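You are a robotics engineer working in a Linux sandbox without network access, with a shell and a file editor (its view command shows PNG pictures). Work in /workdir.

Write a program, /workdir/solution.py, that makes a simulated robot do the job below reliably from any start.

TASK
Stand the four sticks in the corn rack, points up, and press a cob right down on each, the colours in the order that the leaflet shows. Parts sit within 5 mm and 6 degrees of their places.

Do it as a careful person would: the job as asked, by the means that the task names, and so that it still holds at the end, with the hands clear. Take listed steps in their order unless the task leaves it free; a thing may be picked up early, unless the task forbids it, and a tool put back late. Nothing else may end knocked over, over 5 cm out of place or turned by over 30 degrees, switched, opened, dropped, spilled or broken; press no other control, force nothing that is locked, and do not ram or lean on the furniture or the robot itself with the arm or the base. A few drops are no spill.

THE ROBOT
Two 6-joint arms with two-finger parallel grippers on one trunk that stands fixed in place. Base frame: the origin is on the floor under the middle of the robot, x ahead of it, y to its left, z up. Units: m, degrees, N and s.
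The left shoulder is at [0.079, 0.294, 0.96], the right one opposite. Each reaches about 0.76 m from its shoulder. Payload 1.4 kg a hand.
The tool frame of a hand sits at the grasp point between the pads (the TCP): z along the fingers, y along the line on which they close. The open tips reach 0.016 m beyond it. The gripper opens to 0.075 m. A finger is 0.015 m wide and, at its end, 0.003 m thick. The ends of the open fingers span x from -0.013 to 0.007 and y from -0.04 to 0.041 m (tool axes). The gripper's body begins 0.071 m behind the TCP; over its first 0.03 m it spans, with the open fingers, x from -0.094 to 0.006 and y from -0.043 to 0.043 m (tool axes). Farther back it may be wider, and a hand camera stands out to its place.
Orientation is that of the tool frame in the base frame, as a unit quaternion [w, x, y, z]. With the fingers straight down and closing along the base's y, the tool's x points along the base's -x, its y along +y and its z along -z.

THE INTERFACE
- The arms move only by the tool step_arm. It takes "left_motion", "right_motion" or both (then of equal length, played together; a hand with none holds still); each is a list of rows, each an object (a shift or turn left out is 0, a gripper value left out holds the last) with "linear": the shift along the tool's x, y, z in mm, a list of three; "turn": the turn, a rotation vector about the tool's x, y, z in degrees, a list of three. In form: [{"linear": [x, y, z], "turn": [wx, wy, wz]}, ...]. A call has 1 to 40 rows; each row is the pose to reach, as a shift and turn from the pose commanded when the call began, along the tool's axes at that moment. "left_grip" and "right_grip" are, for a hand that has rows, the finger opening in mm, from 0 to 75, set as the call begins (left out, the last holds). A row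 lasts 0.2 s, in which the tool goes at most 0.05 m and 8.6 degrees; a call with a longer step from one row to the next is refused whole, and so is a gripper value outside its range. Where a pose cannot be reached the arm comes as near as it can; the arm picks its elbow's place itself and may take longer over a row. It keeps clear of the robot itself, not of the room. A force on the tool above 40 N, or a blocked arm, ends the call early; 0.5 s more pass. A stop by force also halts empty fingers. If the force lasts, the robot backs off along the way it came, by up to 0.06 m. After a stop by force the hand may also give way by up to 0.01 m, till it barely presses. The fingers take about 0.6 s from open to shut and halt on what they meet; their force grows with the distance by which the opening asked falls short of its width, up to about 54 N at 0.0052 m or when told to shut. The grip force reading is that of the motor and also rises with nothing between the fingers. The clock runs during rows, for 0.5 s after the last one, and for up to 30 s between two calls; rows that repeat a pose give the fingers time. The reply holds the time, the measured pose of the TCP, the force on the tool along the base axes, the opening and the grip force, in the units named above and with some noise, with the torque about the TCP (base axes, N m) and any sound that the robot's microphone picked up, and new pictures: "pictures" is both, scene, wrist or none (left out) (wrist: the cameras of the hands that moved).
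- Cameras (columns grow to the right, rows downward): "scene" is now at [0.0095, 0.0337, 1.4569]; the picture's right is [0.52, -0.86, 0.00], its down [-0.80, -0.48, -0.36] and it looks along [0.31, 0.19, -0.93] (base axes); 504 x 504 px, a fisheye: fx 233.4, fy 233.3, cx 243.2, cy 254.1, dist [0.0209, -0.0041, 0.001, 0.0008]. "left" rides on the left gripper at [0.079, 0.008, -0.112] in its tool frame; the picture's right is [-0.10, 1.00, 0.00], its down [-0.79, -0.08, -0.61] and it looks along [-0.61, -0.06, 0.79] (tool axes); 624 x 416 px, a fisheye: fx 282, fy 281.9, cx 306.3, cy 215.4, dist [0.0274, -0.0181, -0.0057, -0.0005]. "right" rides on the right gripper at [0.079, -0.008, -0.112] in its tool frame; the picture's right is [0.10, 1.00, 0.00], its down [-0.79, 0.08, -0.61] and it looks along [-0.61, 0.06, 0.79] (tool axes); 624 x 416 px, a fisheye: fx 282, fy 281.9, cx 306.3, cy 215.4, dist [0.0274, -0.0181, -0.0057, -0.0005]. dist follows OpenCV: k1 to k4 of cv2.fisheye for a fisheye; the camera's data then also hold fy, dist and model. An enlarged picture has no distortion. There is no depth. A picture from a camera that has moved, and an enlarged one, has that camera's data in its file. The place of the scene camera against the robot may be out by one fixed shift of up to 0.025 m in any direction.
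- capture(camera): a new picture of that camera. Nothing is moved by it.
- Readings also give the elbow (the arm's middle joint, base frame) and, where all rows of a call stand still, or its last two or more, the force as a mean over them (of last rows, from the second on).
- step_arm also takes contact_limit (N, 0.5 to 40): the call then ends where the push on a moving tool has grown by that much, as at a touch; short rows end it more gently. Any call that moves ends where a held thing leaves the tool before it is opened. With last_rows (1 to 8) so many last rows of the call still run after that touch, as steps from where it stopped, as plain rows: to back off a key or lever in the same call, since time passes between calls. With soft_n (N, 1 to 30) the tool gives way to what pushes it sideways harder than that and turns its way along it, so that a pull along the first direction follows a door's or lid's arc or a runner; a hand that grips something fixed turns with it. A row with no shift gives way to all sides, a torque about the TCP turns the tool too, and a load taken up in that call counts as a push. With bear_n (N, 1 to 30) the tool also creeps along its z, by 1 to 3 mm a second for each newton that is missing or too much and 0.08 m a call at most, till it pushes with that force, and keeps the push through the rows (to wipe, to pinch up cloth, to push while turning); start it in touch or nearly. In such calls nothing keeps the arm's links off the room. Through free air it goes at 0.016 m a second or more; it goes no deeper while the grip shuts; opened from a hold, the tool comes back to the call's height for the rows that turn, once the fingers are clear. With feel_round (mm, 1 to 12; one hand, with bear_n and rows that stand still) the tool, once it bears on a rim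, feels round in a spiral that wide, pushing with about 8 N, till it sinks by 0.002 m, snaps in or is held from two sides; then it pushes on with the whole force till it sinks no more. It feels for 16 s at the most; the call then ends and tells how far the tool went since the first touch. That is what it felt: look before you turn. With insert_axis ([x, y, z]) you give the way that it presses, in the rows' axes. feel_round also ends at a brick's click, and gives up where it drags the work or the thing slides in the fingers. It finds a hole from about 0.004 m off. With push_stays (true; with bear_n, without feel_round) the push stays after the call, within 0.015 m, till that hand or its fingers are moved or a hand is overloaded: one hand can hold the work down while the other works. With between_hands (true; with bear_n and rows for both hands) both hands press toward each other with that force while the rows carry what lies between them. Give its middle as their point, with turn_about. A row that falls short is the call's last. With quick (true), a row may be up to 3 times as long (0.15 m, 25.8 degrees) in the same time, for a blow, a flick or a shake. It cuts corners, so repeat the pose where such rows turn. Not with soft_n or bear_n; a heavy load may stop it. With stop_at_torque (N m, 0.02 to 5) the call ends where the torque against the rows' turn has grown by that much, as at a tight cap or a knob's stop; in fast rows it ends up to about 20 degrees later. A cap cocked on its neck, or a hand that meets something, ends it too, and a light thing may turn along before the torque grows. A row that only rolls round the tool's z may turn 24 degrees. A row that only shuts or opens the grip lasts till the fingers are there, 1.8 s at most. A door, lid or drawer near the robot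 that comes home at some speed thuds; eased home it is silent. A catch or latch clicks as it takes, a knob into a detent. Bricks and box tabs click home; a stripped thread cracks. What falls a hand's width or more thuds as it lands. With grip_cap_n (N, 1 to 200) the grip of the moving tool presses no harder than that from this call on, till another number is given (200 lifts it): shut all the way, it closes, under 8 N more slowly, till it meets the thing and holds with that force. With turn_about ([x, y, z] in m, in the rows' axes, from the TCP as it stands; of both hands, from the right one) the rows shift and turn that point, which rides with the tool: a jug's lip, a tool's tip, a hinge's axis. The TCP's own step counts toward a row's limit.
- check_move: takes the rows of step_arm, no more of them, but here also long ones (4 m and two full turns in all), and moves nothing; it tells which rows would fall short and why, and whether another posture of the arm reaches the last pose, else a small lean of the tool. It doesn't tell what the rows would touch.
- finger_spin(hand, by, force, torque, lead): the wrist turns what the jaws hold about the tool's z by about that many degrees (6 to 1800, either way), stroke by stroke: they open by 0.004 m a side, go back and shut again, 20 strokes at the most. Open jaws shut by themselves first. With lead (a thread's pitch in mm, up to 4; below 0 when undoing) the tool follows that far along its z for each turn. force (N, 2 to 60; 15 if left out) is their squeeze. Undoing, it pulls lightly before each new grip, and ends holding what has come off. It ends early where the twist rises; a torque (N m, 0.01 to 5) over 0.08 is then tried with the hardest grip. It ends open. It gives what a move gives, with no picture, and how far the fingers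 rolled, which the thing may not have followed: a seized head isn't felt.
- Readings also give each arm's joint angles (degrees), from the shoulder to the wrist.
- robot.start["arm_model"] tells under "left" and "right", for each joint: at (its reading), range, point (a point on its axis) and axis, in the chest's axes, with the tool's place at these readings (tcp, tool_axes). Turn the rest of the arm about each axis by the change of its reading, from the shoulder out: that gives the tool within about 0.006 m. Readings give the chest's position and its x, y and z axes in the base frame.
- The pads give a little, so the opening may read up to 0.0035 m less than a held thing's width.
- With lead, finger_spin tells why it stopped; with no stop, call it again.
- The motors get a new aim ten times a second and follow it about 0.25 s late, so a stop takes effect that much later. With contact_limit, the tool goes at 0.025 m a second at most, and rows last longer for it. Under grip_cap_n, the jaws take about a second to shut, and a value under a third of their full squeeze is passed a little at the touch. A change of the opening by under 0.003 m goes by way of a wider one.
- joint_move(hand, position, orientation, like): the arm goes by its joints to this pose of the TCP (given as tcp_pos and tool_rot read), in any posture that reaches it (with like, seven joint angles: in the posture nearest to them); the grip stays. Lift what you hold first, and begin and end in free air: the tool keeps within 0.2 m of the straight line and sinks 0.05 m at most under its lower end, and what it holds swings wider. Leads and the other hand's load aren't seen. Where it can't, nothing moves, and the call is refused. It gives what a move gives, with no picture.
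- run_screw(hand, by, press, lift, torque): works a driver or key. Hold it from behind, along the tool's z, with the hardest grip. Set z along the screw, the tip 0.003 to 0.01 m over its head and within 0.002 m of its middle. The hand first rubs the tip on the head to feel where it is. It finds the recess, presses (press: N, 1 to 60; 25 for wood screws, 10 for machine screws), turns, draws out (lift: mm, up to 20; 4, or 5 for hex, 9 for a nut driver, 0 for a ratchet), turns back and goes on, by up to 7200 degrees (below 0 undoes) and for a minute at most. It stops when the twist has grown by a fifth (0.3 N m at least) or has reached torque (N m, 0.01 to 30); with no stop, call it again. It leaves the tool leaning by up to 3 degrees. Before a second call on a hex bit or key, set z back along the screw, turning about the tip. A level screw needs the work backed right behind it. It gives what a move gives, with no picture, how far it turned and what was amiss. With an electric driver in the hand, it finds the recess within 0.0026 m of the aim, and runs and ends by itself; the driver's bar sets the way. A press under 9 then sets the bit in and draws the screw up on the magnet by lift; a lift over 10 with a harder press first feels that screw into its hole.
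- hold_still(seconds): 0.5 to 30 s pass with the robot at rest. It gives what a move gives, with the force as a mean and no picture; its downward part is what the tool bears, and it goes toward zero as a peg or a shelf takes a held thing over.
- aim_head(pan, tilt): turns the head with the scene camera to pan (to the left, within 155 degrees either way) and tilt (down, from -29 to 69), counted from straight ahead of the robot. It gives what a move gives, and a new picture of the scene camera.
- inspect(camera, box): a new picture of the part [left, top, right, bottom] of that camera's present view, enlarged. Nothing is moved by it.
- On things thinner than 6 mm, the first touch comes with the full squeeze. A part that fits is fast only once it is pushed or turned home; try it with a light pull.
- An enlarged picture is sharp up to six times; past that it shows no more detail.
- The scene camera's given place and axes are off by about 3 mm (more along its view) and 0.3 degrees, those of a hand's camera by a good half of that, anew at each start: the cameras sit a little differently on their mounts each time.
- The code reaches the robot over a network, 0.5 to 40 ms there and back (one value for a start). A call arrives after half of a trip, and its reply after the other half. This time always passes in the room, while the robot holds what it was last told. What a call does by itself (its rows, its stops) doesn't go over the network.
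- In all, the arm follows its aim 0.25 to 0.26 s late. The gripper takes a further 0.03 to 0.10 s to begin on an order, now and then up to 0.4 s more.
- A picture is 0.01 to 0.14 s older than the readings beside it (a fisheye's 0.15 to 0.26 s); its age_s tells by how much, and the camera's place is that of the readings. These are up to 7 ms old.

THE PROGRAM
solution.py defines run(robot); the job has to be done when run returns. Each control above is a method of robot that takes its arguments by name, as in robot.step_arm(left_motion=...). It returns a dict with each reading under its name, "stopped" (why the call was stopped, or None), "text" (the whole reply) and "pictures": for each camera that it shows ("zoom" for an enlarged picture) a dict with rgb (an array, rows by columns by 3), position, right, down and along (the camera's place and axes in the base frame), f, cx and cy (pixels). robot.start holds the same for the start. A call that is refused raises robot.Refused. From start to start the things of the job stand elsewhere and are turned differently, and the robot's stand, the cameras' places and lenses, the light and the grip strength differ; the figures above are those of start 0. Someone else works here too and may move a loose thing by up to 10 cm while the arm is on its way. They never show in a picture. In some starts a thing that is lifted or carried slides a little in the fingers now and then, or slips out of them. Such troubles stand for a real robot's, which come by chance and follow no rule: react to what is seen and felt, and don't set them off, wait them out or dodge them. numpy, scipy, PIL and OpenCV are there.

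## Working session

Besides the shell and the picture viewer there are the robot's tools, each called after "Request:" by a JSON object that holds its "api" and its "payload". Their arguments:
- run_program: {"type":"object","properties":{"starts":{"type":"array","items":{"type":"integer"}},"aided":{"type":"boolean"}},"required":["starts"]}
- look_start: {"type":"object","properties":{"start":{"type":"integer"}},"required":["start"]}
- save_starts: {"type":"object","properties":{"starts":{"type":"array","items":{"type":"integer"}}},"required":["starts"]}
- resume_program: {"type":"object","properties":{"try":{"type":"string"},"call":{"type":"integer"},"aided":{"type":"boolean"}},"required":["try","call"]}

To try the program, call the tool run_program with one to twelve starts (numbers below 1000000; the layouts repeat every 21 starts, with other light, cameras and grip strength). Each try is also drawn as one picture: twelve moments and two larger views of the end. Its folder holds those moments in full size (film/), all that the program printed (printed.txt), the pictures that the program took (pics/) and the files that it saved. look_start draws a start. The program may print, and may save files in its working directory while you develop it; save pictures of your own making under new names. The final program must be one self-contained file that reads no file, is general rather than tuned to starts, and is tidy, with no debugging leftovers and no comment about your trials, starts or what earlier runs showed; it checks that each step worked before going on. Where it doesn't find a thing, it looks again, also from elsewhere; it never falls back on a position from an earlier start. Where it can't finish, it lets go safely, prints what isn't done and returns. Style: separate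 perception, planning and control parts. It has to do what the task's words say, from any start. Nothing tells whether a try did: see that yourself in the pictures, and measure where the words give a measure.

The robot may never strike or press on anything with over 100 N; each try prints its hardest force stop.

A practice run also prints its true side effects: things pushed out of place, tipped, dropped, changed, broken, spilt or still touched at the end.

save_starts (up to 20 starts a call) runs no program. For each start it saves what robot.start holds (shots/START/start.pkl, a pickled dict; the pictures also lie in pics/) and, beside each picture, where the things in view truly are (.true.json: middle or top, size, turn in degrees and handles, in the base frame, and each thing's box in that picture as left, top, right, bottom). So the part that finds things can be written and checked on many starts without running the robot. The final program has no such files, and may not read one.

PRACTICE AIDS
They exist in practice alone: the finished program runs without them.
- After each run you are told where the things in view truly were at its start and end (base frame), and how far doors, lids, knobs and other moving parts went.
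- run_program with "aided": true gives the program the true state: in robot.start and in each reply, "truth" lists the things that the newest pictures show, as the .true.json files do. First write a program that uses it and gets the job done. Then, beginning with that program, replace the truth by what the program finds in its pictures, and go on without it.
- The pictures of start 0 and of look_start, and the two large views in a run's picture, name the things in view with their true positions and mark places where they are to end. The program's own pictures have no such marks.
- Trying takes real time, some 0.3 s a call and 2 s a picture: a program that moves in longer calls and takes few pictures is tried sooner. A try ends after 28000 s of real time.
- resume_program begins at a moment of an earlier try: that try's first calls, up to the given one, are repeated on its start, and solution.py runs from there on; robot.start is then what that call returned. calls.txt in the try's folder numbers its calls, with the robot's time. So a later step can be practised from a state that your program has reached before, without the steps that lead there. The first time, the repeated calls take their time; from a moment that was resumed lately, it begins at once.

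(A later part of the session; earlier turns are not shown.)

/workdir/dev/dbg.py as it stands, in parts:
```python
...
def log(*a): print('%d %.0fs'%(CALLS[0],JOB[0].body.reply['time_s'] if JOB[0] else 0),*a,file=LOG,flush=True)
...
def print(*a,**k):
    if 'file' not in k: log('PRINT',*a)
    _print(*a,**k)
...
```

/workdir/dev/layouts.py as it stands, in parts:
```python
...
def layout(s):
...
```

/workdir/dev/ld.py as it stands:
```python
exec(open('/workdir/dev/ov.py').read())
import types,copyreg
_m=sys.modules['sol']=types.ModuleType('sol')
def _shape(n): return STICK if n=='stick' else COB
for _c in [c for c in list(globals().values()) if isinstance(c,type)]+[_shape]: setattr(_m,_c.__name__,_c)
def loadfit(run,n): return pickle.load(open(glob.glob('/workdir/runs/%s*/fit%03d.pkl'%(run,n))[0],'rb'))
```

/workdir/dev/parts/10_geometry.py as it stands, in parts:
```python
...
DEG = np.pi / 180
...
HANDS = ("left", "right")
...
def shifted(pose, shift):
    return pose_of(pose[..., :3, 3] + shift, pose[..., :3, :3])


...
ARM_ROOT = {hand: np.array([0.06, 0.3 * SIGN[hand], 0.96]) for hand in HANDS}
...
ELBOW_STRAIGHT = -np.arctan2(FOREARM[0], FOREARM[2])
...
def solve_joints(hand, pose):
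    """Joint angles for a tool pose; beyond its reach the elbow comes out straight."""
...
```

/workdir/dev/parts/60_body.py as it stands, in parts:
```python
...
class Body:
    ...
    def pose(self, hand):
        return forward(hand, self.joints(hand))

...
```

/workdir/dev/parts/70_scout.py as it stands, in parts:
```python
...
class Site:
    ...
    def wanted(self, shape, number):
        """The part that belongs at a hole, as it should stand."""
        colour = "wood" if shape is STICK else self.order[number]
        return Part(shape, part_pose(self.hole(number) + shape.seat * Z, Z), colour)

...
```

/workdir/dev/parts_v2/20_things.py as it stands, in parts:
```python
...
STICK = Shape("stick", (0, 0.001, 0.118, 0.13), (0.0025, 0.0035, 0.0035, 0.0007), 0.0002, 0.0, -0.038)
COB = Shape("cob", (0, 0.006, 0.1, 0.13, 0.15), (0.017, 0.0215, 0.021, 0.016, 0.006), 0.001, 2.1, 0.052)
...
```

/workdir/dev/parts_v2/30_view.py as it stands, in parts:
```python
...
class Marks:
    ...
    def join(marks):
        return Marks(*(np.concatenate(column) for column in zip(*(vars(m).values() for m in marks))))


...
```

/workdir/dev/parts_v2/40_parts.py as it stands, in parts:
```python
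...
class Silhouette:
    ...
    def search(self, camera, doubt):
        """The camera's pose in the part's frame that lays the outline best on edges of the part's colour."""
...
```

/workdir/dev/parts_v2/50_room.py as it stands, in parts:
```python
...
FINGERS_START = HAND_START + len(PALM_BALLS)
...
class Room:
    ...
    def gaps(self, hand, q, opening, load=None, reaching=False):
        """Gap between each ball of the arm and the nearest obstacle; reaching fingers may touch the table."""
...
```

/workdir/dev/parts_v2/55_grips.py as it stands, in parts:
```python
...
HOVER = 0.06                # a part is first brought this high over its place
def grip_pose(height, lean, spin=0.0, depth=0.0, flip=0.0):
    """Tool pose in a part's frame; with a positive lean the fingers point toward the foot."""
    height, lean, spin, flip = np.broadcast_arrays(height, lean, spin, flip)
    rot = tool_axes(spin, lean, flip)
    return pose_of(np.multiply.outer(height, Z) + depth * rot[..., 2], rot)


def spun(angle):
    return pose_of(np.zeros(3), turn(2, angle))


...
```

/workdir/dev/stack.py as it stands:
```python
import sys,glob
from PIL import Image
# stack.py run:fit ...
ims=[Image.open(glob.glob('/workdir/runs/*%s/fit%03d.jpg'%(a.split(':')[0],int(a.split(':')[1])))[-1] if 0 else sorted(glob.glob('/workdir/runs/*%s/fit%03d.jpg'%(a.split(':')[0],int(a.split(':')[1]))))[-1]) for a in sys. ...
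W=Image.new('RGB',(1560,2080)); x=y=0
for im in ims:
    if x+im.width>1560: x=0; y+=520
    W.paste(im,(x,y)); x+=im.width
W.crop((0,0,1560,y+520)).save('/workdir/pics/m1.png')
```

View /workdir/pics/m1.png

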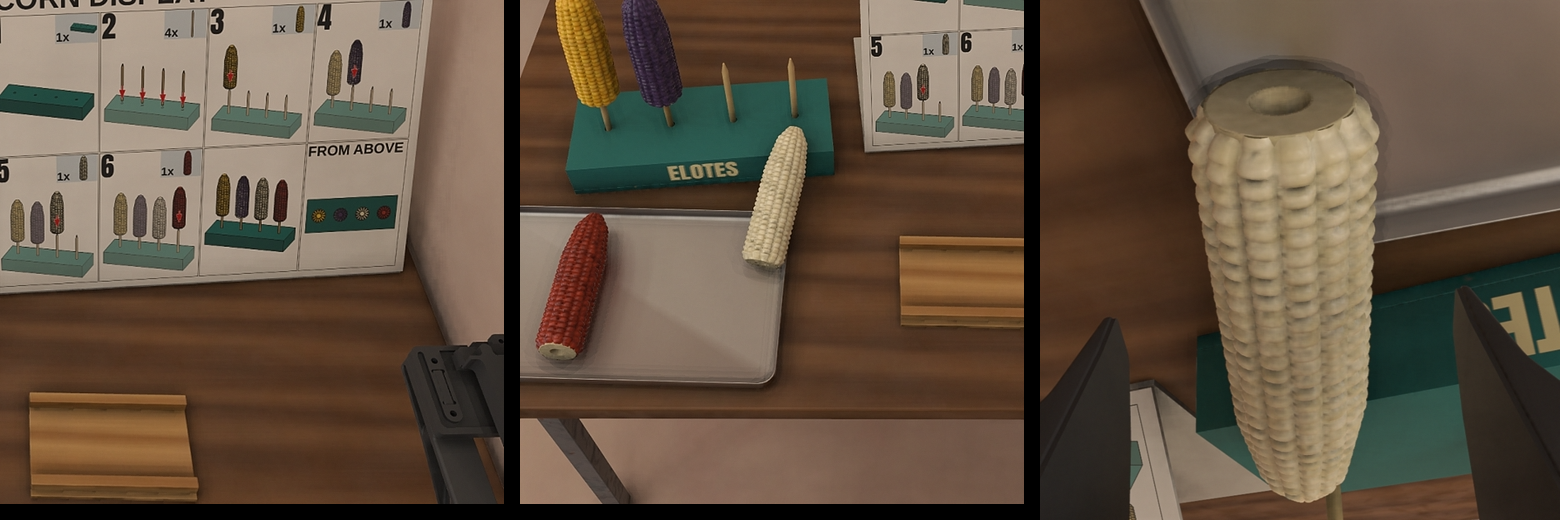

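```bash
cd /workdir/runs; f(){ grep -B$3 -m$4 "$2" 032_start$1/log.txt | grep -v "'s\*'\]" | cut -c1-200; echo; }; f 111 "is not where it was" 5 1; f 111 "each other's way" 7 2; f 114 "does not see" 3 2; f 117 "cannot be made out" 6 2; f 117 "joint 4 at its end (1 is at the shoulder)$" 4 1
```

```text
1027 1247s search_table
1033 1247s lay_down left
1046 1264s supply cob 3 real 1958s
1047 1264s   find red -> [[531, 148, 765]]
1047 1264s pick left red cob .
1053 1272s PRINT cob 4: the red cob is not where it was

1085 1302s   close_on left red cob -> 0.0435
1091 1306s     fit117 ['l'] red cob agree 0.95 moved [-0.7  1.7 -1.2  0.1  0.4  0. ] views
1091 1306s pass_over left .
1104 1316s     fit118 ['l', 'r'] red cob agree 0.99 0.98 moved [-0.9  0.6 -0.8  0.  -0.1 -0. ] views [ 1.5 -1.3 -0.6  0.1  0.   0. ] [ 0.9  1.4 -1.1 -0.   0.1 -0. ]
1113 1328s   approach right [2.  0.1 5. ] [-0.1 -0.6 -1.8] [ 0.7 -0.   4. ]
1115 1330s   feed right . -> [ 0.7  1.5 -2.2] F [-4.3 -1.2  1. ]
1121 1332s   creep right . . -> [ 2.8  0.5 10. ] F [ 2.5 -0.3 -0.5]
1121 1332s PRINT cob 4: the hands are in each other's way at the red cob
--
1132 1343s search_table
1138 1343s supply cob 3 real 2055s
1138 1343s pass_over left .
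1149 1357s     fit123 ['l', 'r'] red cob agree 0.99 0.97 moved [-0.1  0.2 -0.5  0.1  0.7  0. ] views [ 1.2 -1.  -0.6  0.1  0.   0. ] [ 0.7  1.2 -0.9 -0.   0.  -0. ]
1156 1366s   approach right [1.5 0.4 1.9] [ 0.1 -0.5  0.4]
1158 1367s   feed right . -> [1.5 1.1 0.6] F [-2.2 -0.4  0.6]
1164 1370s   creep right . . -> [1.4 0.5 7.7] F [ 1.  -0.3 -1.5]
1164 1370s PRINT cob 4: the hands are in each other's way at the red cob

999 1176s     fit078 ['l'] purple cob agree 0.90 moved [ 9.9  1.4 -1.4  1.  -4.4  0.1] views
999 1176s pass_over left .
1009 1192s     fit079 ['l', 'r'] purple cob agree 0.79 0.38 moved [-1.7 -0.4 -3.   1.3  4.6 -0.1] views [-1.   0.5 -0.5  0.  -0.1 -0. ] [-0.9 -0.1  0.8 -0.  -0.  -0. ]
1009 1192s PRINT cob 2: the right hand does not see the purple cob
--
1024 1206s supply cob 1 real 1866s
1024 1206s pass_over left .
1034 1227s     fit084 ['l', 'r'] purple cob agree 0.73 0.42 moved [-0.9  0.3 -0.7  0.4  1.  -0. ] views [-1.1  2.3 -2.3 -0.1 -0.  -0. ] [-3.2  0.7  1.9 -0.1 -0.1 -0.1]
1034 1227s PRINT cob 2: the right hand does not see the purple cob

519 605s   creep left . . -> [0.6 0.3 0.2] F [-2.5  1.4  0.5]
520 606s   close_on left stick -> 0.0051
527 611s     fit038 ['l', 'r'] stick agree 0.86 0.89 moved [ 1.   1.4  0.5 -0.2 -0.7  0. ] views [ 1.2  2.6 -0.1 -0.1  0.1 -0. ] [-2.7  0.  -1.1 -0.  -0.1 -0.1]
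527 611s pass_over left .
541 625s     fit039 ['l', 'r'] stick agree 0.00 0.90 moved [-0.2  2.5 -1.6  0.2  0.2  0. ] views [ 0.3  1.  -1.5 -0.   0.  -0. ] [-1.7  1.1 -0.4 -0.1 -0.1 -0. ]
541 625s     fit040 ['l', 'r'] stick agree 0.00 0.90 moved [-0.4  5.1 -3.3  0.2  0.3  0. ] views [ 0.3  0.2 -0.4 -0.   0.   0. ] [-0.4  0.3 -0.3 -0.  -0.  -0. ]
541 625s PRINT stick 4: the stick in the left hand cannot be made out
--
550 636s   take_stock . -> rack [685.5  40.8] stick0 [-0.1  0.5  0. ] stick1 [0.  0.4 0. ] stick2 [-0.1  0.2 -0. ]
550 636s search_table
556 636s supply stick 3 real 1017s
556 636s pass_over left .
566 669s     fit044 ['l', 'r'] stick agree 0.00 0.90 moved [ 0.3  3.  -1.2  0.3  0.3 -0. ] views [ 1.8  1.2 -1.5 -0.   0.1  0. ] [-1.9  1.1 -1.8 -0.1 -0.1 -0. ]
566 669s     fit045 ['l', 'r'] stick agree 0.00 0.90 moved [ 0.6  6.2 -2.6  0.3  0.5 -0. ] views [ 1.5  0.2 -0.4 -0.   0.1  0. ] [-0.4  0.5 -1.4 -0.  -0.  -0. ]
566 669s PRINT stick 4: the stick in the left hand cannot be made out

804 976s   SOUND: ['heard: snap']
806 982s   push left . . -> [687.3 149.5 911.3]
806 982s   press left -> True
808 982s   CHECK: left hand would fall short: row 3.. (row 3: joint 4 at its end (1 is at the shoulder); short by 0.01 m and 0.0 degrees; no clear posture reaches the last pose from here; it does with
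809 984s PRINT cob 1: the left arm was stopped (joint 4 at its end (1 is at the shoulder)
```

```bash
cd /workdir/runs; python3 /workdir/dev/stack.py 111:118 111:117 114:79 114:78 117:39 117:38; grep -E "fit03[5-8]|take_aim|pass_over|close_on" 032_start117/log.txt | sed -n '/^49/,/^53/p' | cut -c1-150
```

```text
491 576s   close_on right stick -> 0.0056
495 579s     fit036 ['r'] stick agree 0.96 moved [ 0.   2.6  0.8  0.3 -2.5  0.1] views
495 579s pass_over right .
506 591s     fit037 ['r', 'l'] stick agree 0.99 0.96 moved [-1.2 -0.1  0.1 -0.3  3.3  0. ] views [-4.4  0.4 -1.2 -0.2 -0.2  0. ] [ 1.7  3.7 -0.7 -0.2 
520 606s   close_on left stick -> 0.0051
527 611s     fit038 ['l', 'r'] stick agree 0.86 0.89 moved [ 1.   1.4  0.5 -0.2 -0.7  0. ] views [ 1.2  2.6 -0.1 -0.1  0.1 -0. ] [-2.7  0.  -1.1 -0.  
527 611s pass_over left .
556 636s pass_over left .
614 737s   close_on right stick -> 0.0055
630 756s   take_aim right 3 . . -> offset [-1.2 -1.6 20. ] tilt 1.8 doubt 0.37 grip [-16.2  -3.3  90.2] truth [0.697, -0.078, 0.87] tilt 1
640 768s   take_aim right 3 . . -> offset [-1.3  0.9  4.3] tilt 0.5 doubt 0.31 grip [-15.6  -3.8  90. ] truth [0.699, -0.074, 0.854] tilt 1
650 780s   take_aim right 3 . . -> offset [-1.7  1.4  5.6] tilt 0.4 doubt 0.32 grip [-16.1  -3.7  89.9] truth [0.699, -0.073, 0.855] tilt 1
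660 793s   take_aim right 3 . . -> offset [ 0.2 -1.6  5.6] tilt 0.3 doubt 0.32 grip [-16.   -3.8  90. ] truth [0.7, -0.076, 0.855] tilt 1
670 805s   take_aim right 3 . . -> offset [ 0.5 -0.8  5.1] tilt 0.2 doubt 0.32 grip [-15.9  -3.4  90. ] truth [0.701, -0.076, 0.855] tilt 0
687 825s   take_aim right 3 . . -> offset [-3.7 -0.6  6.4] tilt 0.8 doubt 0.32 grip [-16.   -3.6  90.1] truth [0.697, -0.075, 0.856] tilt 1
697 838s   take_aim right 3 . . -> offset [0.1 0.8 7.5] tilt 0.1 doubt 0.32 grip [-16.2  -3.6  89.7] truth [0.7, -0.074, 0.857] tilt 1
714 858s   take_aim right 3 . . -> offset [-1.4 -1.1  6.6] tilt 1.2 doubt 0.32 grip [-16.2  -3.9  90. ] truth [0.699, -0.075, 0.857] tilt 2
722 868s   take_aim right 3 . . -> offset [0.  0.6 8. ] tilt 0.1 doubt 0.32 grip [-16.6  -3.9  89.8] truth [0.7, -0.074, 0.858] tilt 1
764 924s   close_on left yellow cob -> 0.0428
782 945s   take_aim left 0 . . -> offset [-2.6 -5.  13.8] tilt 1.4 doubt 0.60 grip [ 0.   0.  73.7] truth [0.698, 0.13, 0.965] tilt 1
790 956s   take_aim left 0 . . -> offset [0.2 0.2 8.3] tilt 0.2 doubt 0.59 grip [-0.   0.2 73.6] truth [0.7, 0.136, 0.96] tilt 0
849 1033s   close_on left purple cob -> 0.0429
866 1052s   take_aim left 1 . . -> offset [-1.6 -5.8 18.5] tilt 0.3 doubt 0.71 grip [-0.1  0.6 74.3] truth [0.698, 0.06, 0.97] tilt 0
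874 1064s   take_aim left 1 . . -> offset [0.2 1.3 5.2] tilt 0.2 doubt 0.66 grip [-0.1  0.1 74.5] truth [0.7, 0.066, 0.957] tilt 1
923 1133s   close_on right white cob -> 0.0434
941 1153s   take_aim right 2 . . -> offset [ 1.1 -0.9 18.8] tilt 0.4 doubt 4.98 grip [-3.2 -1.  90. ] truth [0.703, -0.01, 0.97] tilt 1
951 1167s   take_aim right 2 . . -> offset [-0.7 -0.  11.5] tilt 0.1 doubt 4.96 grip [-3.2 -0.8 90.3] truth [0.701, -0.009, 0.963] tilt 0
956 1171s   take_aim right 2 . . -> offset [-0.4 -0.2 11.6] tilt 0.1 doubt 4.76 grip [-3.2 -0.8 90.2] truth [0.7, -0.009, 0.963] tilt 0
964 1182s   take_aim right 2 . . -> offset [-2.4 -0.4 12.2] tilt 0.2 doubt 4.73 grip [-3.3 -1.2 90.3] truth [0.7, -0.008, 0.963] tilt 0
974 1194s   take_aim right 2 . . -> offset [ 0.9  1.1 12.6] tilt 0.4 doubt 4.57 grip [-3.1 -1.  90.4] truth [0.702, -0.007, 0.963] tilt 0
984 1206s   take_aim right 2 . . -> offset [ 0.2  1.3 12.3] tilt 0.1 doubt 4.58 grip [-3.  -1.1 90.3] truth [0.702, -0.007, 0.963] tilt 0
992 1214s   take_aim right 2 . . -> offset [ 0.7  2.4 12.1] tilt 0.3 doubt 4.59 grip [-3.1 -0.9 90.1] truth [0.702, -0.007, 0.963] tilt 0
1004 1230s   take_aim right 2 . . -> offset [ 0.  -1.1 12.5] tilt 0.1 doubt 4.62 grip [-3.4 -0.9 90.5] truth [0.702, -0.009, 0.963] tilt 0
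1039 1275s   take_aim right 2 . . -> offset [-1.3  2.6 12.5] tilt 0.3 doubt 4.96 grip [-2.9 -0.9 90.1] truth [0.7, -0.006, 0.964] tilt 1
1048 1285s   take_aim right 2 . . -> offset [ 1.3 -3.2 10. ] tilt 0.4 doubt 0.91 grip [-3.8 -1.2 90. ] truth [0.701, -0.008, 0.962] tilt 1
1059 1301s   take_aim right 2 . . -> offset [-0.3  3.8  9. ] tilt 0.6 doubt 4.75 grip [-3.5 -1.1 90.3] truth [0.7, -0.005, 0.96] tilt 0
1073 1319s   take_aim right 2 . . -> offset [-1.4 -0.9 13.6] tilt 0.2 doubt 4.75 grip [-3.5 -1.  90.1] truth [0.701, -0.008, 0.964] tilt 0
1085 1334s   take_aim right 2 . . -> offset [ 0.9  0.9 11.5] tilt 0.1 doubt 4.55 grip [-3.5 -1.2 90.1] truth [0.702, -0.007, 0.962] tilt 0
1097 1350s   take_aim right 2 . . -> offset [ 2.7 -2.6 11.3] tilt 0.2 doubt 0.97 grip [-4.4 -1.3 89.8] truth [0.701, -0.007, 0.963] tilt 0
1108 1364s   take_aim right 2 . . -> offset [-3.7  1.   6.5] tilt 0.2 doubt 5.00 grip [-3.3 -1.4 90.5] truth [0.699, -0.006, 0.957] tilt 0
1122 1380s   take_aim right 2 . . -> offset [ 1.5  2.1 10.9] tilt 0.1 doubt 4.59 grip [-3.4 -1.3 90.1] truth [0.703, -0.006, 0.961] tilt 0
1178 1444s   close_on right white cob -> 0.0436
1195 1463s   take_aim right 2 . . -> offset [ 1.3  3.1 21.8] tilt 0.2 doubt 4.98 grip [-3.  -1.1 89.1] truth [0.703, -0.006, 0.973] tilt 1
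1203 1473s   take_aim right 2 . . -> offset [-0.1  1.1 12.8] tilt 0.0 doubt 4.94 grip [-2.9 -1.1 88.9] truth [0.7, -0.007, 0.964] tilt 0
1210 1480s   take_aim right 2 . . -> offset [ 0.5 -0.4 11.6] tilt 0.0 doubt 4.76 grip [-3.1 -1.2 89.1] truth [0.701, -0.008, 0.963] tilt 0
1218 1490s   take_aim right 2 . . -> offset [-1.2 -0.8 11.9] tilt 0.3 doubt 4.73 grip [-3.3 -1.2 89.2] truth [0.701, -0.008, 0.963] tilt 0
1226 1499s   take_aim right 2 . . -> offset [ 0.6 -0.  12.2] tilt 0.3 doubt 4.57 grip [-3.2 -1.2 89. ] truth [0.701, -0.008, 0.963] tilt 0
1234 1507s   take_aim right 2 . . -> offset [-0.2  0.2 12.4] tilt 0.1 doubt 4.58 grip [-3.4 -1.4 89.1] truth [0.701, -0.008, 0.963] tilt 0
1242 1516s   take_aim right 2 . . -> offset [ 0.   1.1 12. ] tilt 0.2 doubt 4.58 grip [-3.3 -1.3 89.2] truth [0.702, -0.007, 0.963] tilt 0
1250 1525s   take_aim right 2 . . -> offset [ 0.5  0.1 12. ] tilt 0.2 doubt 4.64 grip [-3.4 -1.3 89.2] truth [0.702, -0.007, 0.963] tilt 0
1281 1560s   take_aim right 2 . . -> offset [ 0.1  1.7 14.2] tilt 0.1 doubt 4.96 grip [-3.1 -1.2 88.7] truth [0.701, -0.007, 0.965] tilt 0
1292 1573s   take_aim right 2 . . -> offset [ 0.1 -0.6  9.4] tilt 0.5 doubt 4.75 grip [-3.3 -1.3 89.1] truth [0.702, -0.009, 0.961] tilt 1
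1304 1587s   take_aim right 2 . . -> offset [ 3.  -4.9 11.6] tilt 0.4 doubt 0.70 grip [-3.7 -1.3 88.8] truth [0.702, -0.009, 0.963] tilt 1
1315 1600s   take_aim right 2 . . -> offset [-3.5  3.9  7.8] tilt 0.3 doubt 4.58 grip [-3.3 -1.3 88.9] truth [0.699, -0.005, 0.958] tilt 0
1329 1616s   take_aim right 2 . . -> offset [ 0.5 -0.4  9.2] tilt 0.4 doubt 4.56 grip [-3.4 -1.3 89.1] truth [0.702, -0.007, 0.96] tilt 1
1343 1631s   take_aim right 2 . . -> offset [-0.1 -0.7 11.2] tilt 0.2 doubt 4.55 grip [-3.4 -1.  89.2] truth [0.702, -0.009, 0.962] tilt 0
1351 1640s   take_aim right 2 . . -> offset [-0.1 -0.8 11.4] tilt 0.1 doubt 4.63 grip [-3.2 -1.  89.2] truth [0.702, -0.009, 0.962] tilt 0
1359 1648s   take_aim right 2 . . -> offset [ 0.5  0.3 12. ] tilt 0.4 doubt 4.59 grip [-3.  -1.3 88.8] truth [0.702, -0.008, 0.962] tilt 0
1387 1682s   take_aim right 2 . . -> offset [ 0.7  1.6 13.4] tilt 0.4 doubt 4.96 grip [-3.2 -1.3 88.9] truth [0.703, -0.007, 0.965] tilt 1
1398 1695s   take_aim right 2 . . -> offset [-0.   1.  10.8] tilt 0.2 doubt 4.75 grip [-3.3 -1.  89.3] truth [0.701, -0.008, 0.962] tilt 0
1408 1706s   take_aim right 2 . . -> offset [-1.6 -1.  12.6] tilt 0.3 doubt 4.72 grip [-3.6 -1.2 89.6] truth [0.701, -0.008, 0.963] tilt 0
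1422 1724s   take_aim right 2 . . -> offset [ 0.6  2.7 14.7] tilt 1.0 doubt 4.57 grip [-3.1 -1.2 89.1] truth [0.703, -0.008, 0.965] tilt 1
1436 1740s   take_aim right 2 . . -> offset [ 4.  -4.3  9.2] tilt 0.2 doubt 0.69 grip [-4.3 -1.4 88.8] truth [0.703, -0.009, 0.961] tilt 0
1447 1754s   take_aim right 2 . . -> offset [-3.2  2.6  7.3] tilt 0.3 doubt 4.58 grip [-3.5 -1.1 89. ] truth [0.699, -0.006, 0.957] tilt 0
1459 1768s   take_aim right 2 . . -> offset [-1.3  2.  10.6] tilt 0.2 doubt 4.59 grip [-3.4 -1.1 89. ] truth [0.701, -0.006, 0.962] tilt 0
1473 1785s   take_aim right 2 . . -> offset [ 3.  -4.7 11.7] tilt 0.5 doubt 0.68 grip [-4.2 -1.2 88.8] truth [0.702, -0.009, 0.964] tilt 1
1530 1847s   close_on right white cob -> 0.0430
1544 1862s   take_aim right 2 . . -> offset [-0.6 -0.1 22.6] tilt 1.5 doubt 4.53 grip [ 2.4 -1.  70.9] truth [0.702, -0.007, 0.973] tilt 0
1550 1869s   take_aim right 2 . . -> offset [ 2.6 -2.3  9.4] tilt 0.2 doubt 0.78 grip [ 1.6 -1.1 71.2] truth [0.701, -0.007, 0.962] tilt 1
1556 1877s   take_aim right 2 . . -> offset [1.3 0.5 6.9] tilt 0.3 doubt 0.81 grip [ 1.5 -1.1 70.1] truth [0.699, -0.004, 0.959] tilt 2
1603 1938s   close_on left red cob -> 0.0429
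1621 1957s   take_aim left 3 . . -> offset [-5.3 -3.7 16.8] tilt 0.2 doubt 0.69 grip [ 2.4  0.2 74.2] truth [0.693, -0.079, 0.969] tilt 0
1631 1971s   take_aim left 3 . . -> offset [-0.3  0.7  4.6] tilt 0.3 doubt 0.65 grip [ 2.9  0.3 74.4] truth [0.699, -0.075, 0.956] tilt 0
```

View /workdir/pics/m1.png

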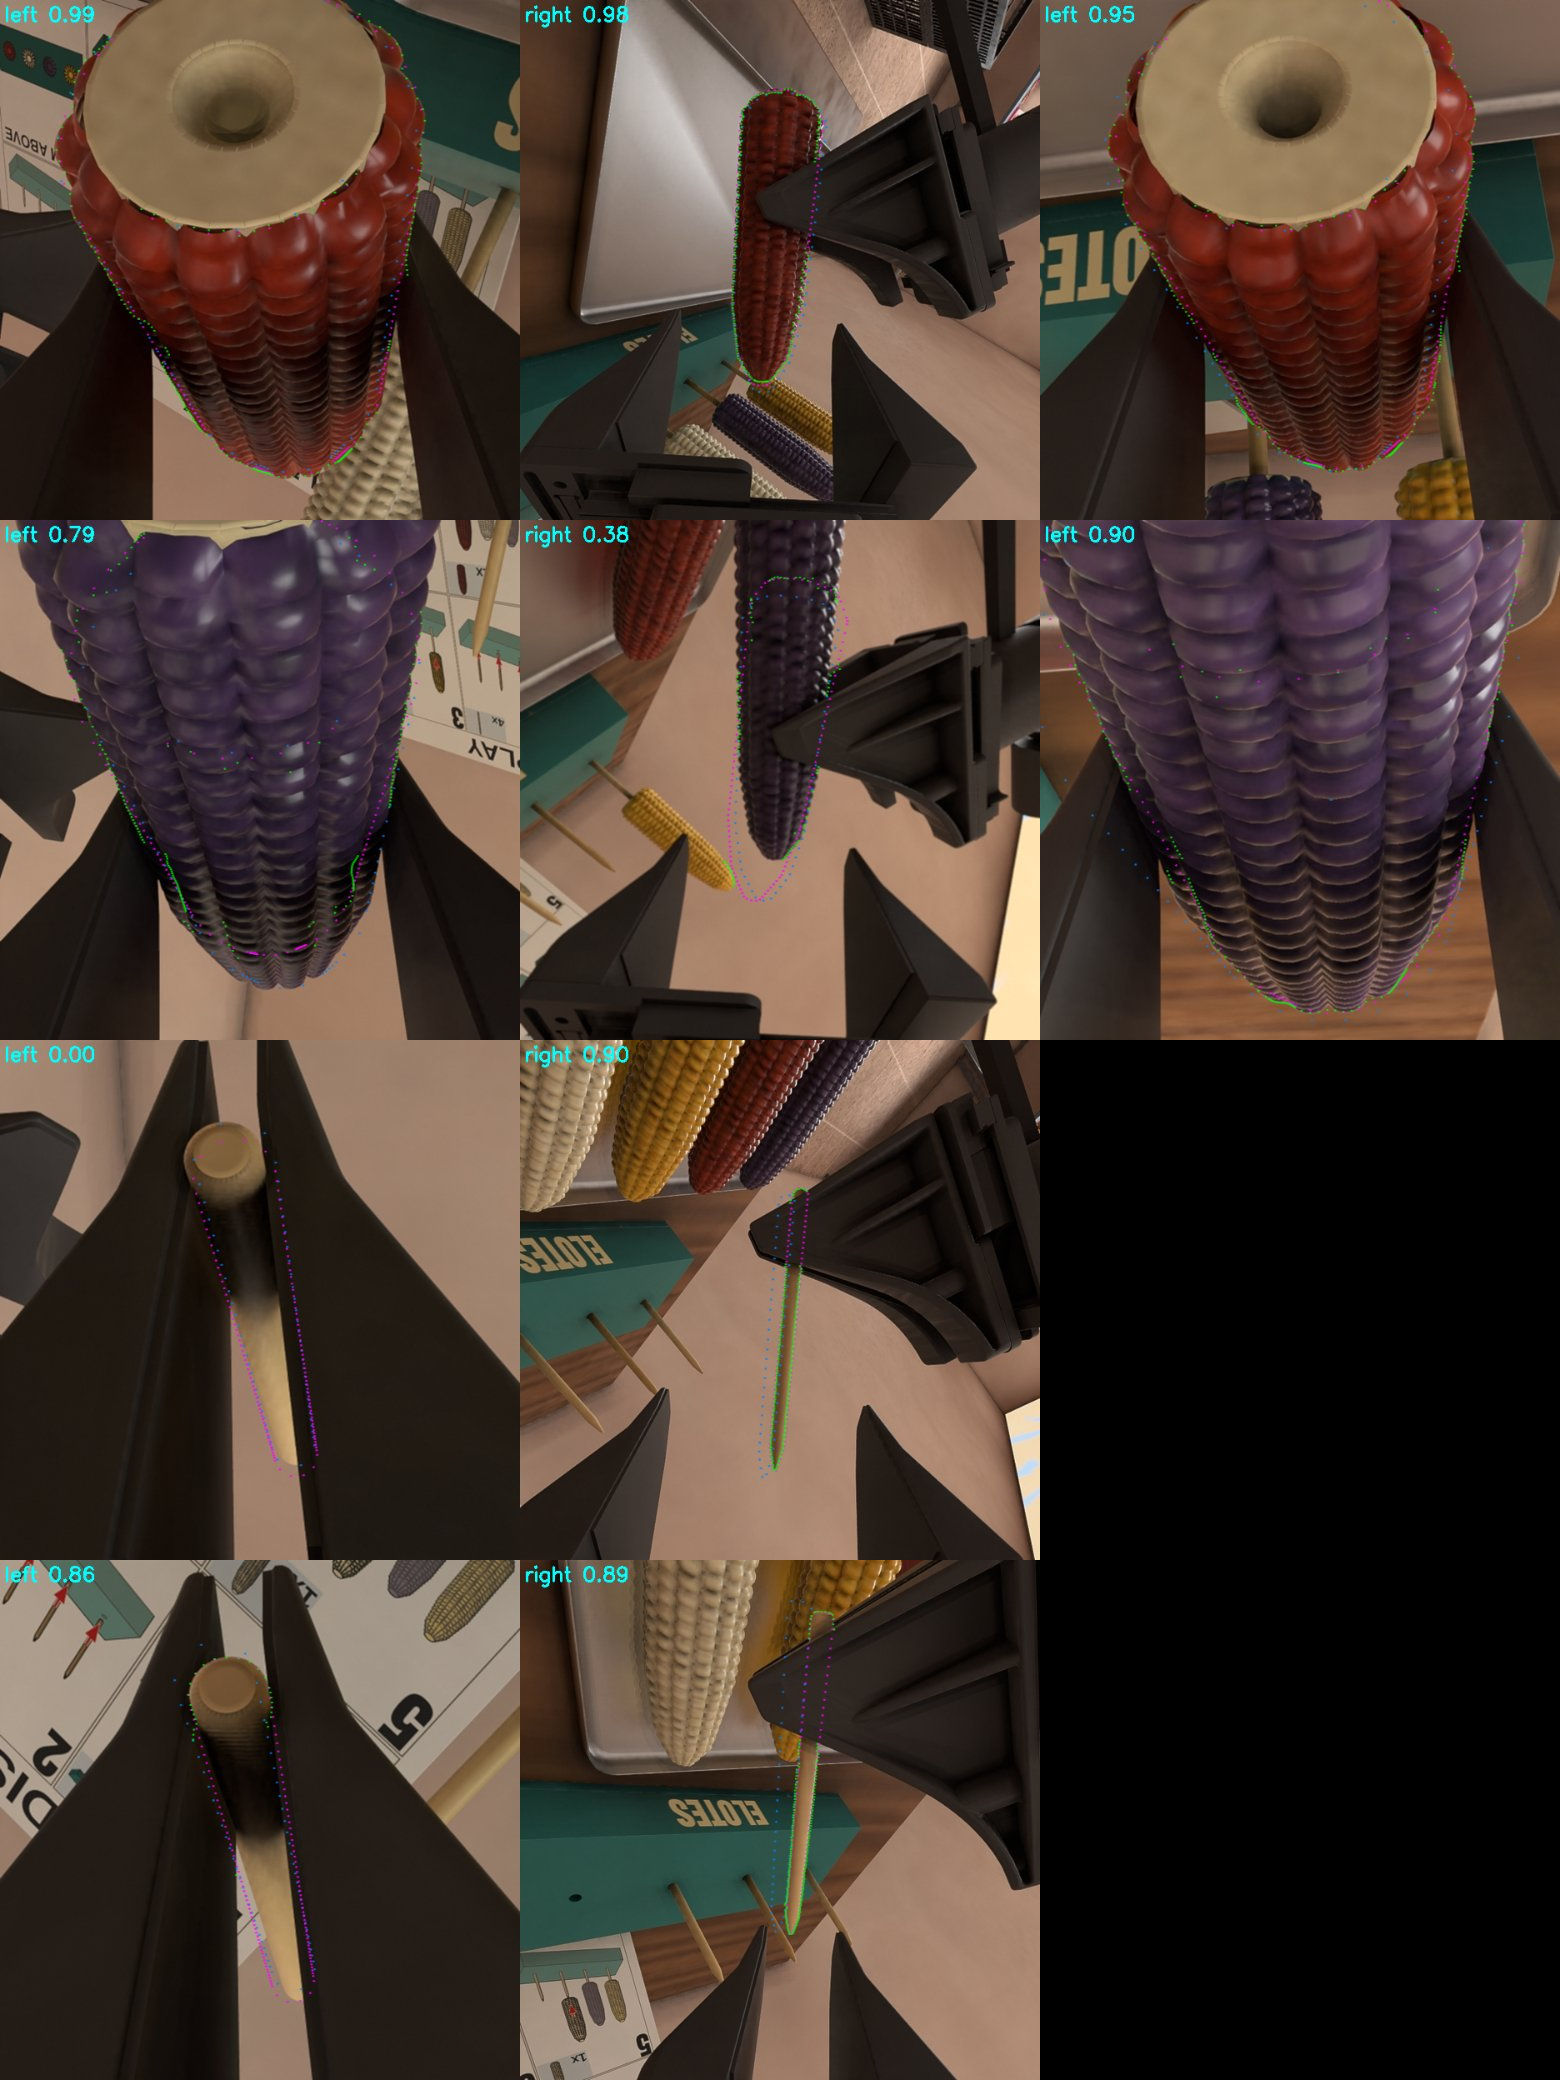

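```bash
cd /workdir/runs; grep -B12 "fit078" 032_start114/log.txt | grep -v "'s\*'\]" | cut -c1-170;  python3 - <<'E'
import glob,re,numpy as np
F=[];C=[]
for f in sorted(glob.glob('032*/log.txt')):
    L=open(f).read().split('\n')
    for i,l in enumerate(L):
        if 'creep' in l:
            v=lambda x:np.array(re.search(r'-> \[(.*?)\]',x)[1].split(),float)
            C.append(v(l)); F.append(v(L[i-1]))
F=np.array(F);C=np.array(C); print(len(F))
for A in (F,C): print(np.percentile(np.linalg.norm(A,axis=1),[50,75,90,97,100]).round(1),A.std(0).round(1))
E
python3 /workdir/dev/stack.py 114:76 114:77 114:75
```

```text
974 1145s   take_stock . -> rack [736.9 -75.1] stick1 [ 0.1 -0.3  0.1] stick2 [-0.1 -0.  -0.1] stick3 [-0.2 -0.4 -0.1] cob0 [-3.3  4.1  0.9]
974 1145s supply cob 1 real 1777s
975 1145s   find purple -> [[555, 154, 760]]
975 1145s pick left purple cob .
981 1160s     fit076 ['l'] purple cob agree 0.82 moved [-14.3  17.8  11.   14.8   9.1   0. ] views
981 1160s     fit077 ['l'] purple cob agree 0.51 moved [-5.2  4.6 -8.3  4.  -0.7 -0. ] views
981 1160s     confirm left purple cob [577.8 154.5 765.1] merit 0.53
988 1169s   approach left [ 2.4 -0.5  3.4] [-0.3 -0.5 -0.2]
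990 1171s   feed left . -> [ 1.   0.3 -0.9] F [-4.5  0.5  0.6]
992 1171s   creep left . . -> [ 0.3 -0.3  0. ] F [-4.7  0.5  1.1]
993 1173s   close_on left purple cob -> 0.0434
999 1176s     fit078 ['l'] purple cob agree 0.90 moved [ 9.9  1.4 -1.4  1.  -4.4  0.1] views
144
[1.5 2.1 3.1 4.3 5.5] [1.2 0.8 1.3]
[ 1.3  1.7  1.9  3.9 10.4] [0.9 0.6 1.5]
```

View /workdir/pics/m1.png

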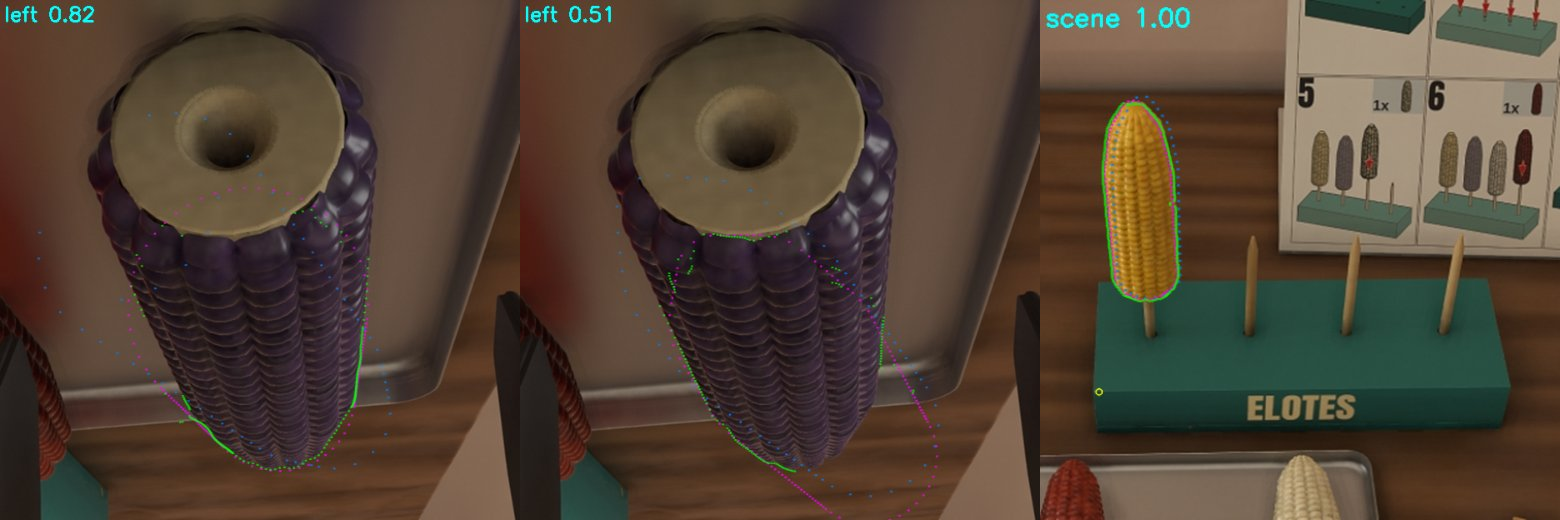

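```bash
cd /workdir/dev; sed -n '/^ARM_ROOT/,$p' parts/10_geometry.py | head -90; cat lib.py | head -20; grep -A1 "survey" ../runs/032_start110/log.txt | cut -c1-600; cat layouts.py | head -30
```

```text
ARM_ROOT = {hand: np.array([0.06, 0.3 * SIGN[hand], 0.96]) for hand in HANDS}
SHOULDER_OFFSET, UPPER_ARM, WRIST_LINK = 0.02, 0.264, 0.074
FOREARM = np.array([0.245, 0.0, 0.06])
WRIST_TO_TCP = np.array([0.044, 0.0, 0.1663])
TOOL_AT_ZERO = np.array([[0.0, 0.0, 1.0], [0.0, 1.0, 0.0], [-1.0, 0.0, 0.0]])
ELBOW_STRAIGHT = -np.arctan2(FOREARM[0], FOREARM[2])
JOINT_LOW = np.array([-100 * DEG, -60 * DEG, ELBOW_STRAIGHT, -88 * DEG, -88 * DEG, -118 * DEG])
JOINT_HIGH = np.array([100, 118, 85, 88, 88, 118]) * DEG


def tool_axes(azimuth, pitch, roll=0.0):
    """Tool orientation: pointing to the azimuth, down by the pitch, camera underneath at no roll."""
    return turn(2, azimuth) @ turn(1, pitch) @ turn(0, roll) @ TOOL_AT_ZERO


def joints_from_reading(hand, degrees):
    a, s = np.array(degrees, float) * DEG, SIGN[hand]
    return np.array([-s * a[0], a[1], a[3] - np.pi / 2, a[4], s * (a[5] - np.pi / 2), -s * a[6]])


def link_frames(hand, q):
    """Frames at the shoulder, the elbow, the wrist's pitch joint, its yaw joint, and the tool."""
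    base = turn(2, q[..., 0])
    upper = base @ turn(1, q[..., 1])
    fore = upper @ turn(1, q[..., 2])
    wrist = fore @ turn(1, q[..., 3])
    palm = wrist @ turn(2, q[..., 4])
    tool = palm @ turn(0, q[..., 5]) @ TOOL_AT_ZERO
    shoulder_at = ARM_ROOT[hand] + base[..., 0] * SHOULDER_OFFSET
    elbow_at = shoulder_at + upper[..., 2] * UPPER_ARM
    wrist_at = elbow_at + fore @ FOREARM
    palm_at = wrist_at + wrist[..., 0] * WRIST_LINK
    return (pose_of(shoulder_at, upper), pose_of(elbow_at, fore), pose_of(wrist_at, wrist),
            pose_of(palm_at, palm), pose_of(palm_at + tool @ WRIST_TO_TCP, tool))


def forward(hand, q):
    return link_frames(hand, q)[-1]


def solve_joints(hand, pose):
    """Joint angles for a tool pose; beyond its reach the elbow comes out straight."""
    rot = pose[..., :3, :3]
    palm = pose[..., :3, 3] - rot @ WRIST_TO_TCP - ARM_ROOT[hand]
    azimuth = np.arctan2(palm[..., 1], palm[..., 0])
    m = turn(2, -azimuth) @ rot @ TOOL_AT_ZERO.T
    pitch = np.arctan2(-m[..., 2, 0], m[..., 0, 0])
    out = np.hypot(palm[..., 0], palm[..., 1]) - SHOULDER_OFFSET - WRIST_LINK * np.cos(pitch)
    up = palm[..., 2] + WRIST_LINK * np.sin(pitch)
    a, b = UPPER_ARM, np.linalg.norm(FOREARM)
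    bend = np.arccos(np.clip((out ** 2 + up ** 2 - a * a - b * b) / (2 * a * b), -1, 1))
    shoulder = np.arctan2(out, up) - np.arctan2(b * np.sin(bend), a + b * np.cos(bend))
    elbow = bend + ELBOW_STRAIGHT
    wrist = (pitch - shoulder - elbow + np.pi) % (2 * np.pi) - np.pi
    return np.stack([azimuth, shoulder, elbow, wrist, np.arcsin(np.clip(m[..., 1, 0], -1, 1)),
                     np.arctan2(-m[..., 1, 2], m[..., 1, 1])], -1)


def joint_room(q):
    """How far the joints are from their limits; a nearly straight elbow counts as at its limit."""
    room = np.minimum(q - JOINT_LOW, JOINT_HIGH - q)
    room[..., 2] = np.minimum(room[..., 2], q[..., 2] - ELBOW_STRAIGHT - 9 * DEG)
    return room.min(-1)


def gravity_torques(hand, q):
    """Rough torque of the arm's own weight on each joint, in N m."""
    shoulder, elbow, wrist, palm, tool = link_frames(hand, q)
    at = [f[..., :3, 3] for f in (shoulder, elbow, wrist, palm)]
    masses = ((1.5, (at[0] + at[1]) / 2), (1.0, (at[1] + at[2]) / 2), (0.5, at[3]),
              (1.0, at[3] + 0.066 * tool[..., :3, 2]))
    axes = (shoulder[..., :3, 1],) * 3 + (palm[..., :3, 2],)
    torques = np.zeros(q.shape)
    for j in range(4):
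        moment = sum(mass * np.cross(centre - at[j], -9.81 * Z) for mass, centre in masses[j:])
        torques[..., j + 1] = np.sum(axes[j] * moment, -1)
    return torques


import glob,pickle,time,json,sys,os
from PIL import Image
for f in sorted(glob.glob('/workdir/dev/parts/*.py')): exec(compile(open(f).read(),f,'exec'))
np.set_printoptions(precision=2,suppress=True,linewidth=200)
def loadpic(f):
    j=json.load(open(f.replace('.png','.json'))); j['rgb']=np.array(Image.open(f).convert('RGB')); return j
93 88s   survey -> rack [712.2 194.6 739.8] yaw 166.1 order ['yellow', 'purple', 'white', 'red'] sides (np.float64(-0.4350000000000001), 0.6) sights s+2 l+4 l+7 l+19 l+27 l+30 l+35 l+44 r+46 r+47 r+49 r+50 r+55 r+63 r+65
   [('stick', [440, -113, 756], 4, 0.64), ('yellow cob', [442, 198, 763], 0, 0.89), ('white cob', [441, 119, 767], 1, 0.37), ('stick', [438, -79, 754], 4, 0.67), ('stick', [434, -10, 754], 4, 0.59), ('stick', [435, -44, 755], 4, 0.57), ('purple cob', [439, 353, 761], 0, 0.79), ('red cob', [440, 275, 765], 0, 0.85)]
import json,numpy as np
def layout(s):
    T={}
    for k in (s,s+21,s+42):
        for c in ['scene','left','right']:
            try: L=json.load(open(f'/workdir/shots/{k}/pics/000_{c}.true.json'))['things']
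            except: continue
            for t in L: T[(t['name'],tuple(t['centre']))]=t
    o={'sticks':[],'cobs':{}}
    for t in T.values():
        y=np.radians(t['yaw']); c=np.array(t['centre'])
        if t['name']=='corn rack': o['rack']=(c,y); o['holes']=[np.array([c[0]+k*np.cos(y),c[1]+k*np.sin(y),0.785]) for k in (-.105,-.035,.035,.105)]
        elif t['name']=='corn stick': o['sticks'].append((c,y+np.pi/2))
        elif 'corn cob' in t['name']: o['cobs'][t['name'].split()[0]]=(c,y+np.pi/2)
    o['sticks'].sort(key=lambda a:-a[0][1])
    return o
```

```bash
cd /workdir/dev; cat > t_far.py <<'E'
exec(open('/workdir/dev/ld.py').read())
exec(open('/workdir/dev/layouts.py').read())
for s in range(21):
    L=layout(s); c,y=L['rack']; print(s,c[:2],int(np.degrees(y)),'reach',[round(float(min(np.hypot(*(h-ARM_ROOT[k])[:2]) for k in HANDS)),3) for h in L['holes']],'sticks',L['sticks'][1][0][:2] if len(L['sticks'])>1 else '')
job,_=pickle.load(open(glob.glob('/workdir/runs/032_start110/state_stick0_9*.pkl')[0],'rb')); site=job.site
print('leaflet',site.leaflet[:3,3],site.leaflet[:3,0])
for shape in (STICK,COB):
    w=site.wanted(shape,0); print(shape.name,w.pose[:3,3])
    room=site.room()
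    for h in (0.06,0.078,0.098,0.108):
        out=[]
        for lean in (-16,-8,0,8,16,22,28,36):
            poses=w.pose@spun(np.arange(0,360,3)*DEG)@grip_pose(h,lean*DEG)
            q=solve_joints('left',poses); q2=solve_joints('left',shifted(poses,HOVER*Z)); k=q[:,2].argmax()
            g=room.gaps('left',q[k],0.026,reaching=True)
            out.append('%d: b%.0f/%.0f g%.0f'%(lean,(q[k,2]-ELBOW_STRAIGHT)/DEG,(q2[k,2]-ELBOW_STRAIGHT)/DEG,g[:FINGERS_START].min()*1000))
        print(h,' | '.join(out))
E
python3 t_far.py; python3 -c "
import json,pickle
s=pickle.load(open('/workdir/shots/5/start.pkl','rb'))
print([(j['range']) for j in s['arm_model']['left']['joints']] if 'joints' in s['arm_model']['left'] else s['arm_model']['left'].keys())"
```

```text
0 [0.7  0.05] -90 reach [0.656, 0.675, 0.7, 0.686] sticks [ 0.55 -0.17]
1 [0.59 0.15] -91 reach [0.531, 0.54, 0.558, 0.583] sticks [ 0.52 -0.12]
2 [0.58 0.1 ] -88 reach [0.529, 0.548, 0.575, 0.605] sticks [ 0.5  -0.15]
3 [0.75 0.08] -90 reach [0.7, 0.714, 0.736, 0.743] sticks [ 0.54 -0.14]
4 [0.7  0.17] -90 reach [0.64, 0.646, 0.66, 0.682] sticks [ 0.55 -0.12]
5 [0.72 0.19] 166 reach [0.775, 0.705, 0.635, 0.565] sticks [ 0.44 -0.05]
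6 [0.7  0.03] -90 reach [0.661, 0.682, 0.705, 0.678] sticks [ 0.47 -0.16]
7 [0.58 0.12] -84 reach [0.516, 0.537, 0.566, 0.602] sticks [ 0.42 -0.12]
8 [0.64 0.18] -85 reach [0.569, 0.582, 0.602, 0.629] sticks [ 0.46 -0.09]
9 [ 0.74 -0.08] -89 reach [0.735, 0.728, 0.708, 0.694] sticks [ 0.55 -0.26]
10 [ 0.7  -0.04] -89 reach [0.68, 0.704, 0.679, 0.66] sticks [ 0.56 -0.24]
11 [0.6  0.13] -90 reach [0.544, 0.557, 0.578, 0.606] sticks [ 0.46 -0.08]
12 [0.7  0.03] -90 reach [0.661, 0.682, 0.705, 0.678] sticks [ 0.56 -0.18]
13 [0.7  0.13] -90 reach [0.643, 0.654, 0.672, 0.697] sticks [ 0.55 -0.14]
14 [0.59 0.18] -89 reach [0.53, 0.538, 0.555, 0.58] sticks [ 0.47 -0.05]
15 [0.6  0.12] -90 reach [0.544, 0.558, 0.58, 0.61] sticks [ 0.52 -0.1 ]
16 [0.64 0.12] -92 reach [0.586, 0.596, 0.614, 0.639] sticks [ 0.48 -0.06]
17 [0.7  0.03] -90 reach [0.661, 0.682, 0.705, 0.678] sticks [ 0.55 -0.2 ]
18 [0.75 0.07] -88 reach [0.693, 0.711, 0.736, 0.74] sticks [ 0.53 -0.1 ]
19 [0.7  0.03] -90 reach [0.661, 0.682, 0.705, 0.678] sticks [ 0.53 -0.17]
20 [0.75 0.09] -92 reach [0.698, 0.71, 0.728, 0.741] sticks [ 0.54 -0.1 ]
leaflet [ 0.66 -0.12  0.74] [-0.07 -1.    0.  ]
stick [0.81 0.17 0.75]
0.06 -16: b0/0 g-84 | -8: b0/16 g-74 | 0: b0/17 g-59 | 8: b0/0 g-41 | 16: b0/0 g-39 | 22: b0/0 g-35 | 28: b0/0 g-20 | 36: b0/0 g-2
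0.078 -16: b0/7 g-68 | -8: b0/20 g-57 | 0: b12/23 g-42 | 8: b0/0 g-37 | 16: b0/0 g-32 | 22: b0/0 g-18 | 28: b0/0 g-4 | 36: b0/0 g14
0.098 -16: b0/15 g-50 | -8: b14/26 g-38 | 0: b18/24 g-39 | 8: b8/11 g-32 | 16: b0/0 g-13 | 22: b0/0 g1 | 28: b0/0 g15 | 36: b0/0 g31
0.108 -16: b0/17 g-41 | -8: b17/26 g-33 | 0: b19/24 g-40 | 8: b10/9 g-22 | 16: b0/0 g-3 | 22: b0/0 g11 | 28: b0/0 g24 | 36: b0/0 g40
cob [0.81 0.17 0.84]
0.06 -16: b18/26 g-28 | -8: b25/28 g-14 | 0: b23/22 g2 | 8: b11/0 g20 | 16: b0/0 g38 | 22: b0/0 g50 | 28: b0/0 g62 | 36: b0/0 g76
0.078 -16: b22/27 g-10 | -8: b26/27 g4 | 0: b24/20 g20 | 8: b9/0 g38 | 16: b0/0 g55 | 22: b0/0 g65 | 28: b0/0 g76 | 36: b0/0 g88
0.098 -16: b24/27 g10 | -8: b27/26 g24 | 0: b23/16 g40 | 8: b2/0 g58 | 16: b0/0 g64 | 22: b0/0 g75 | 28: b0/0 g86 | 36: b0/0 g98
0.108 -16: b25/26 g20 | -8: b28/25 g34 | 0: b23/13 g50 | 8: b0/0 g56 | 16: b0/0 g69 | 22: b0/0 g80 | 28: b0/0 g92 | 36: b0/0 g104
dict_keys(['at', 'range', 'point', 'axis', 'slides', 'tcp', 'tool_axes'])
```

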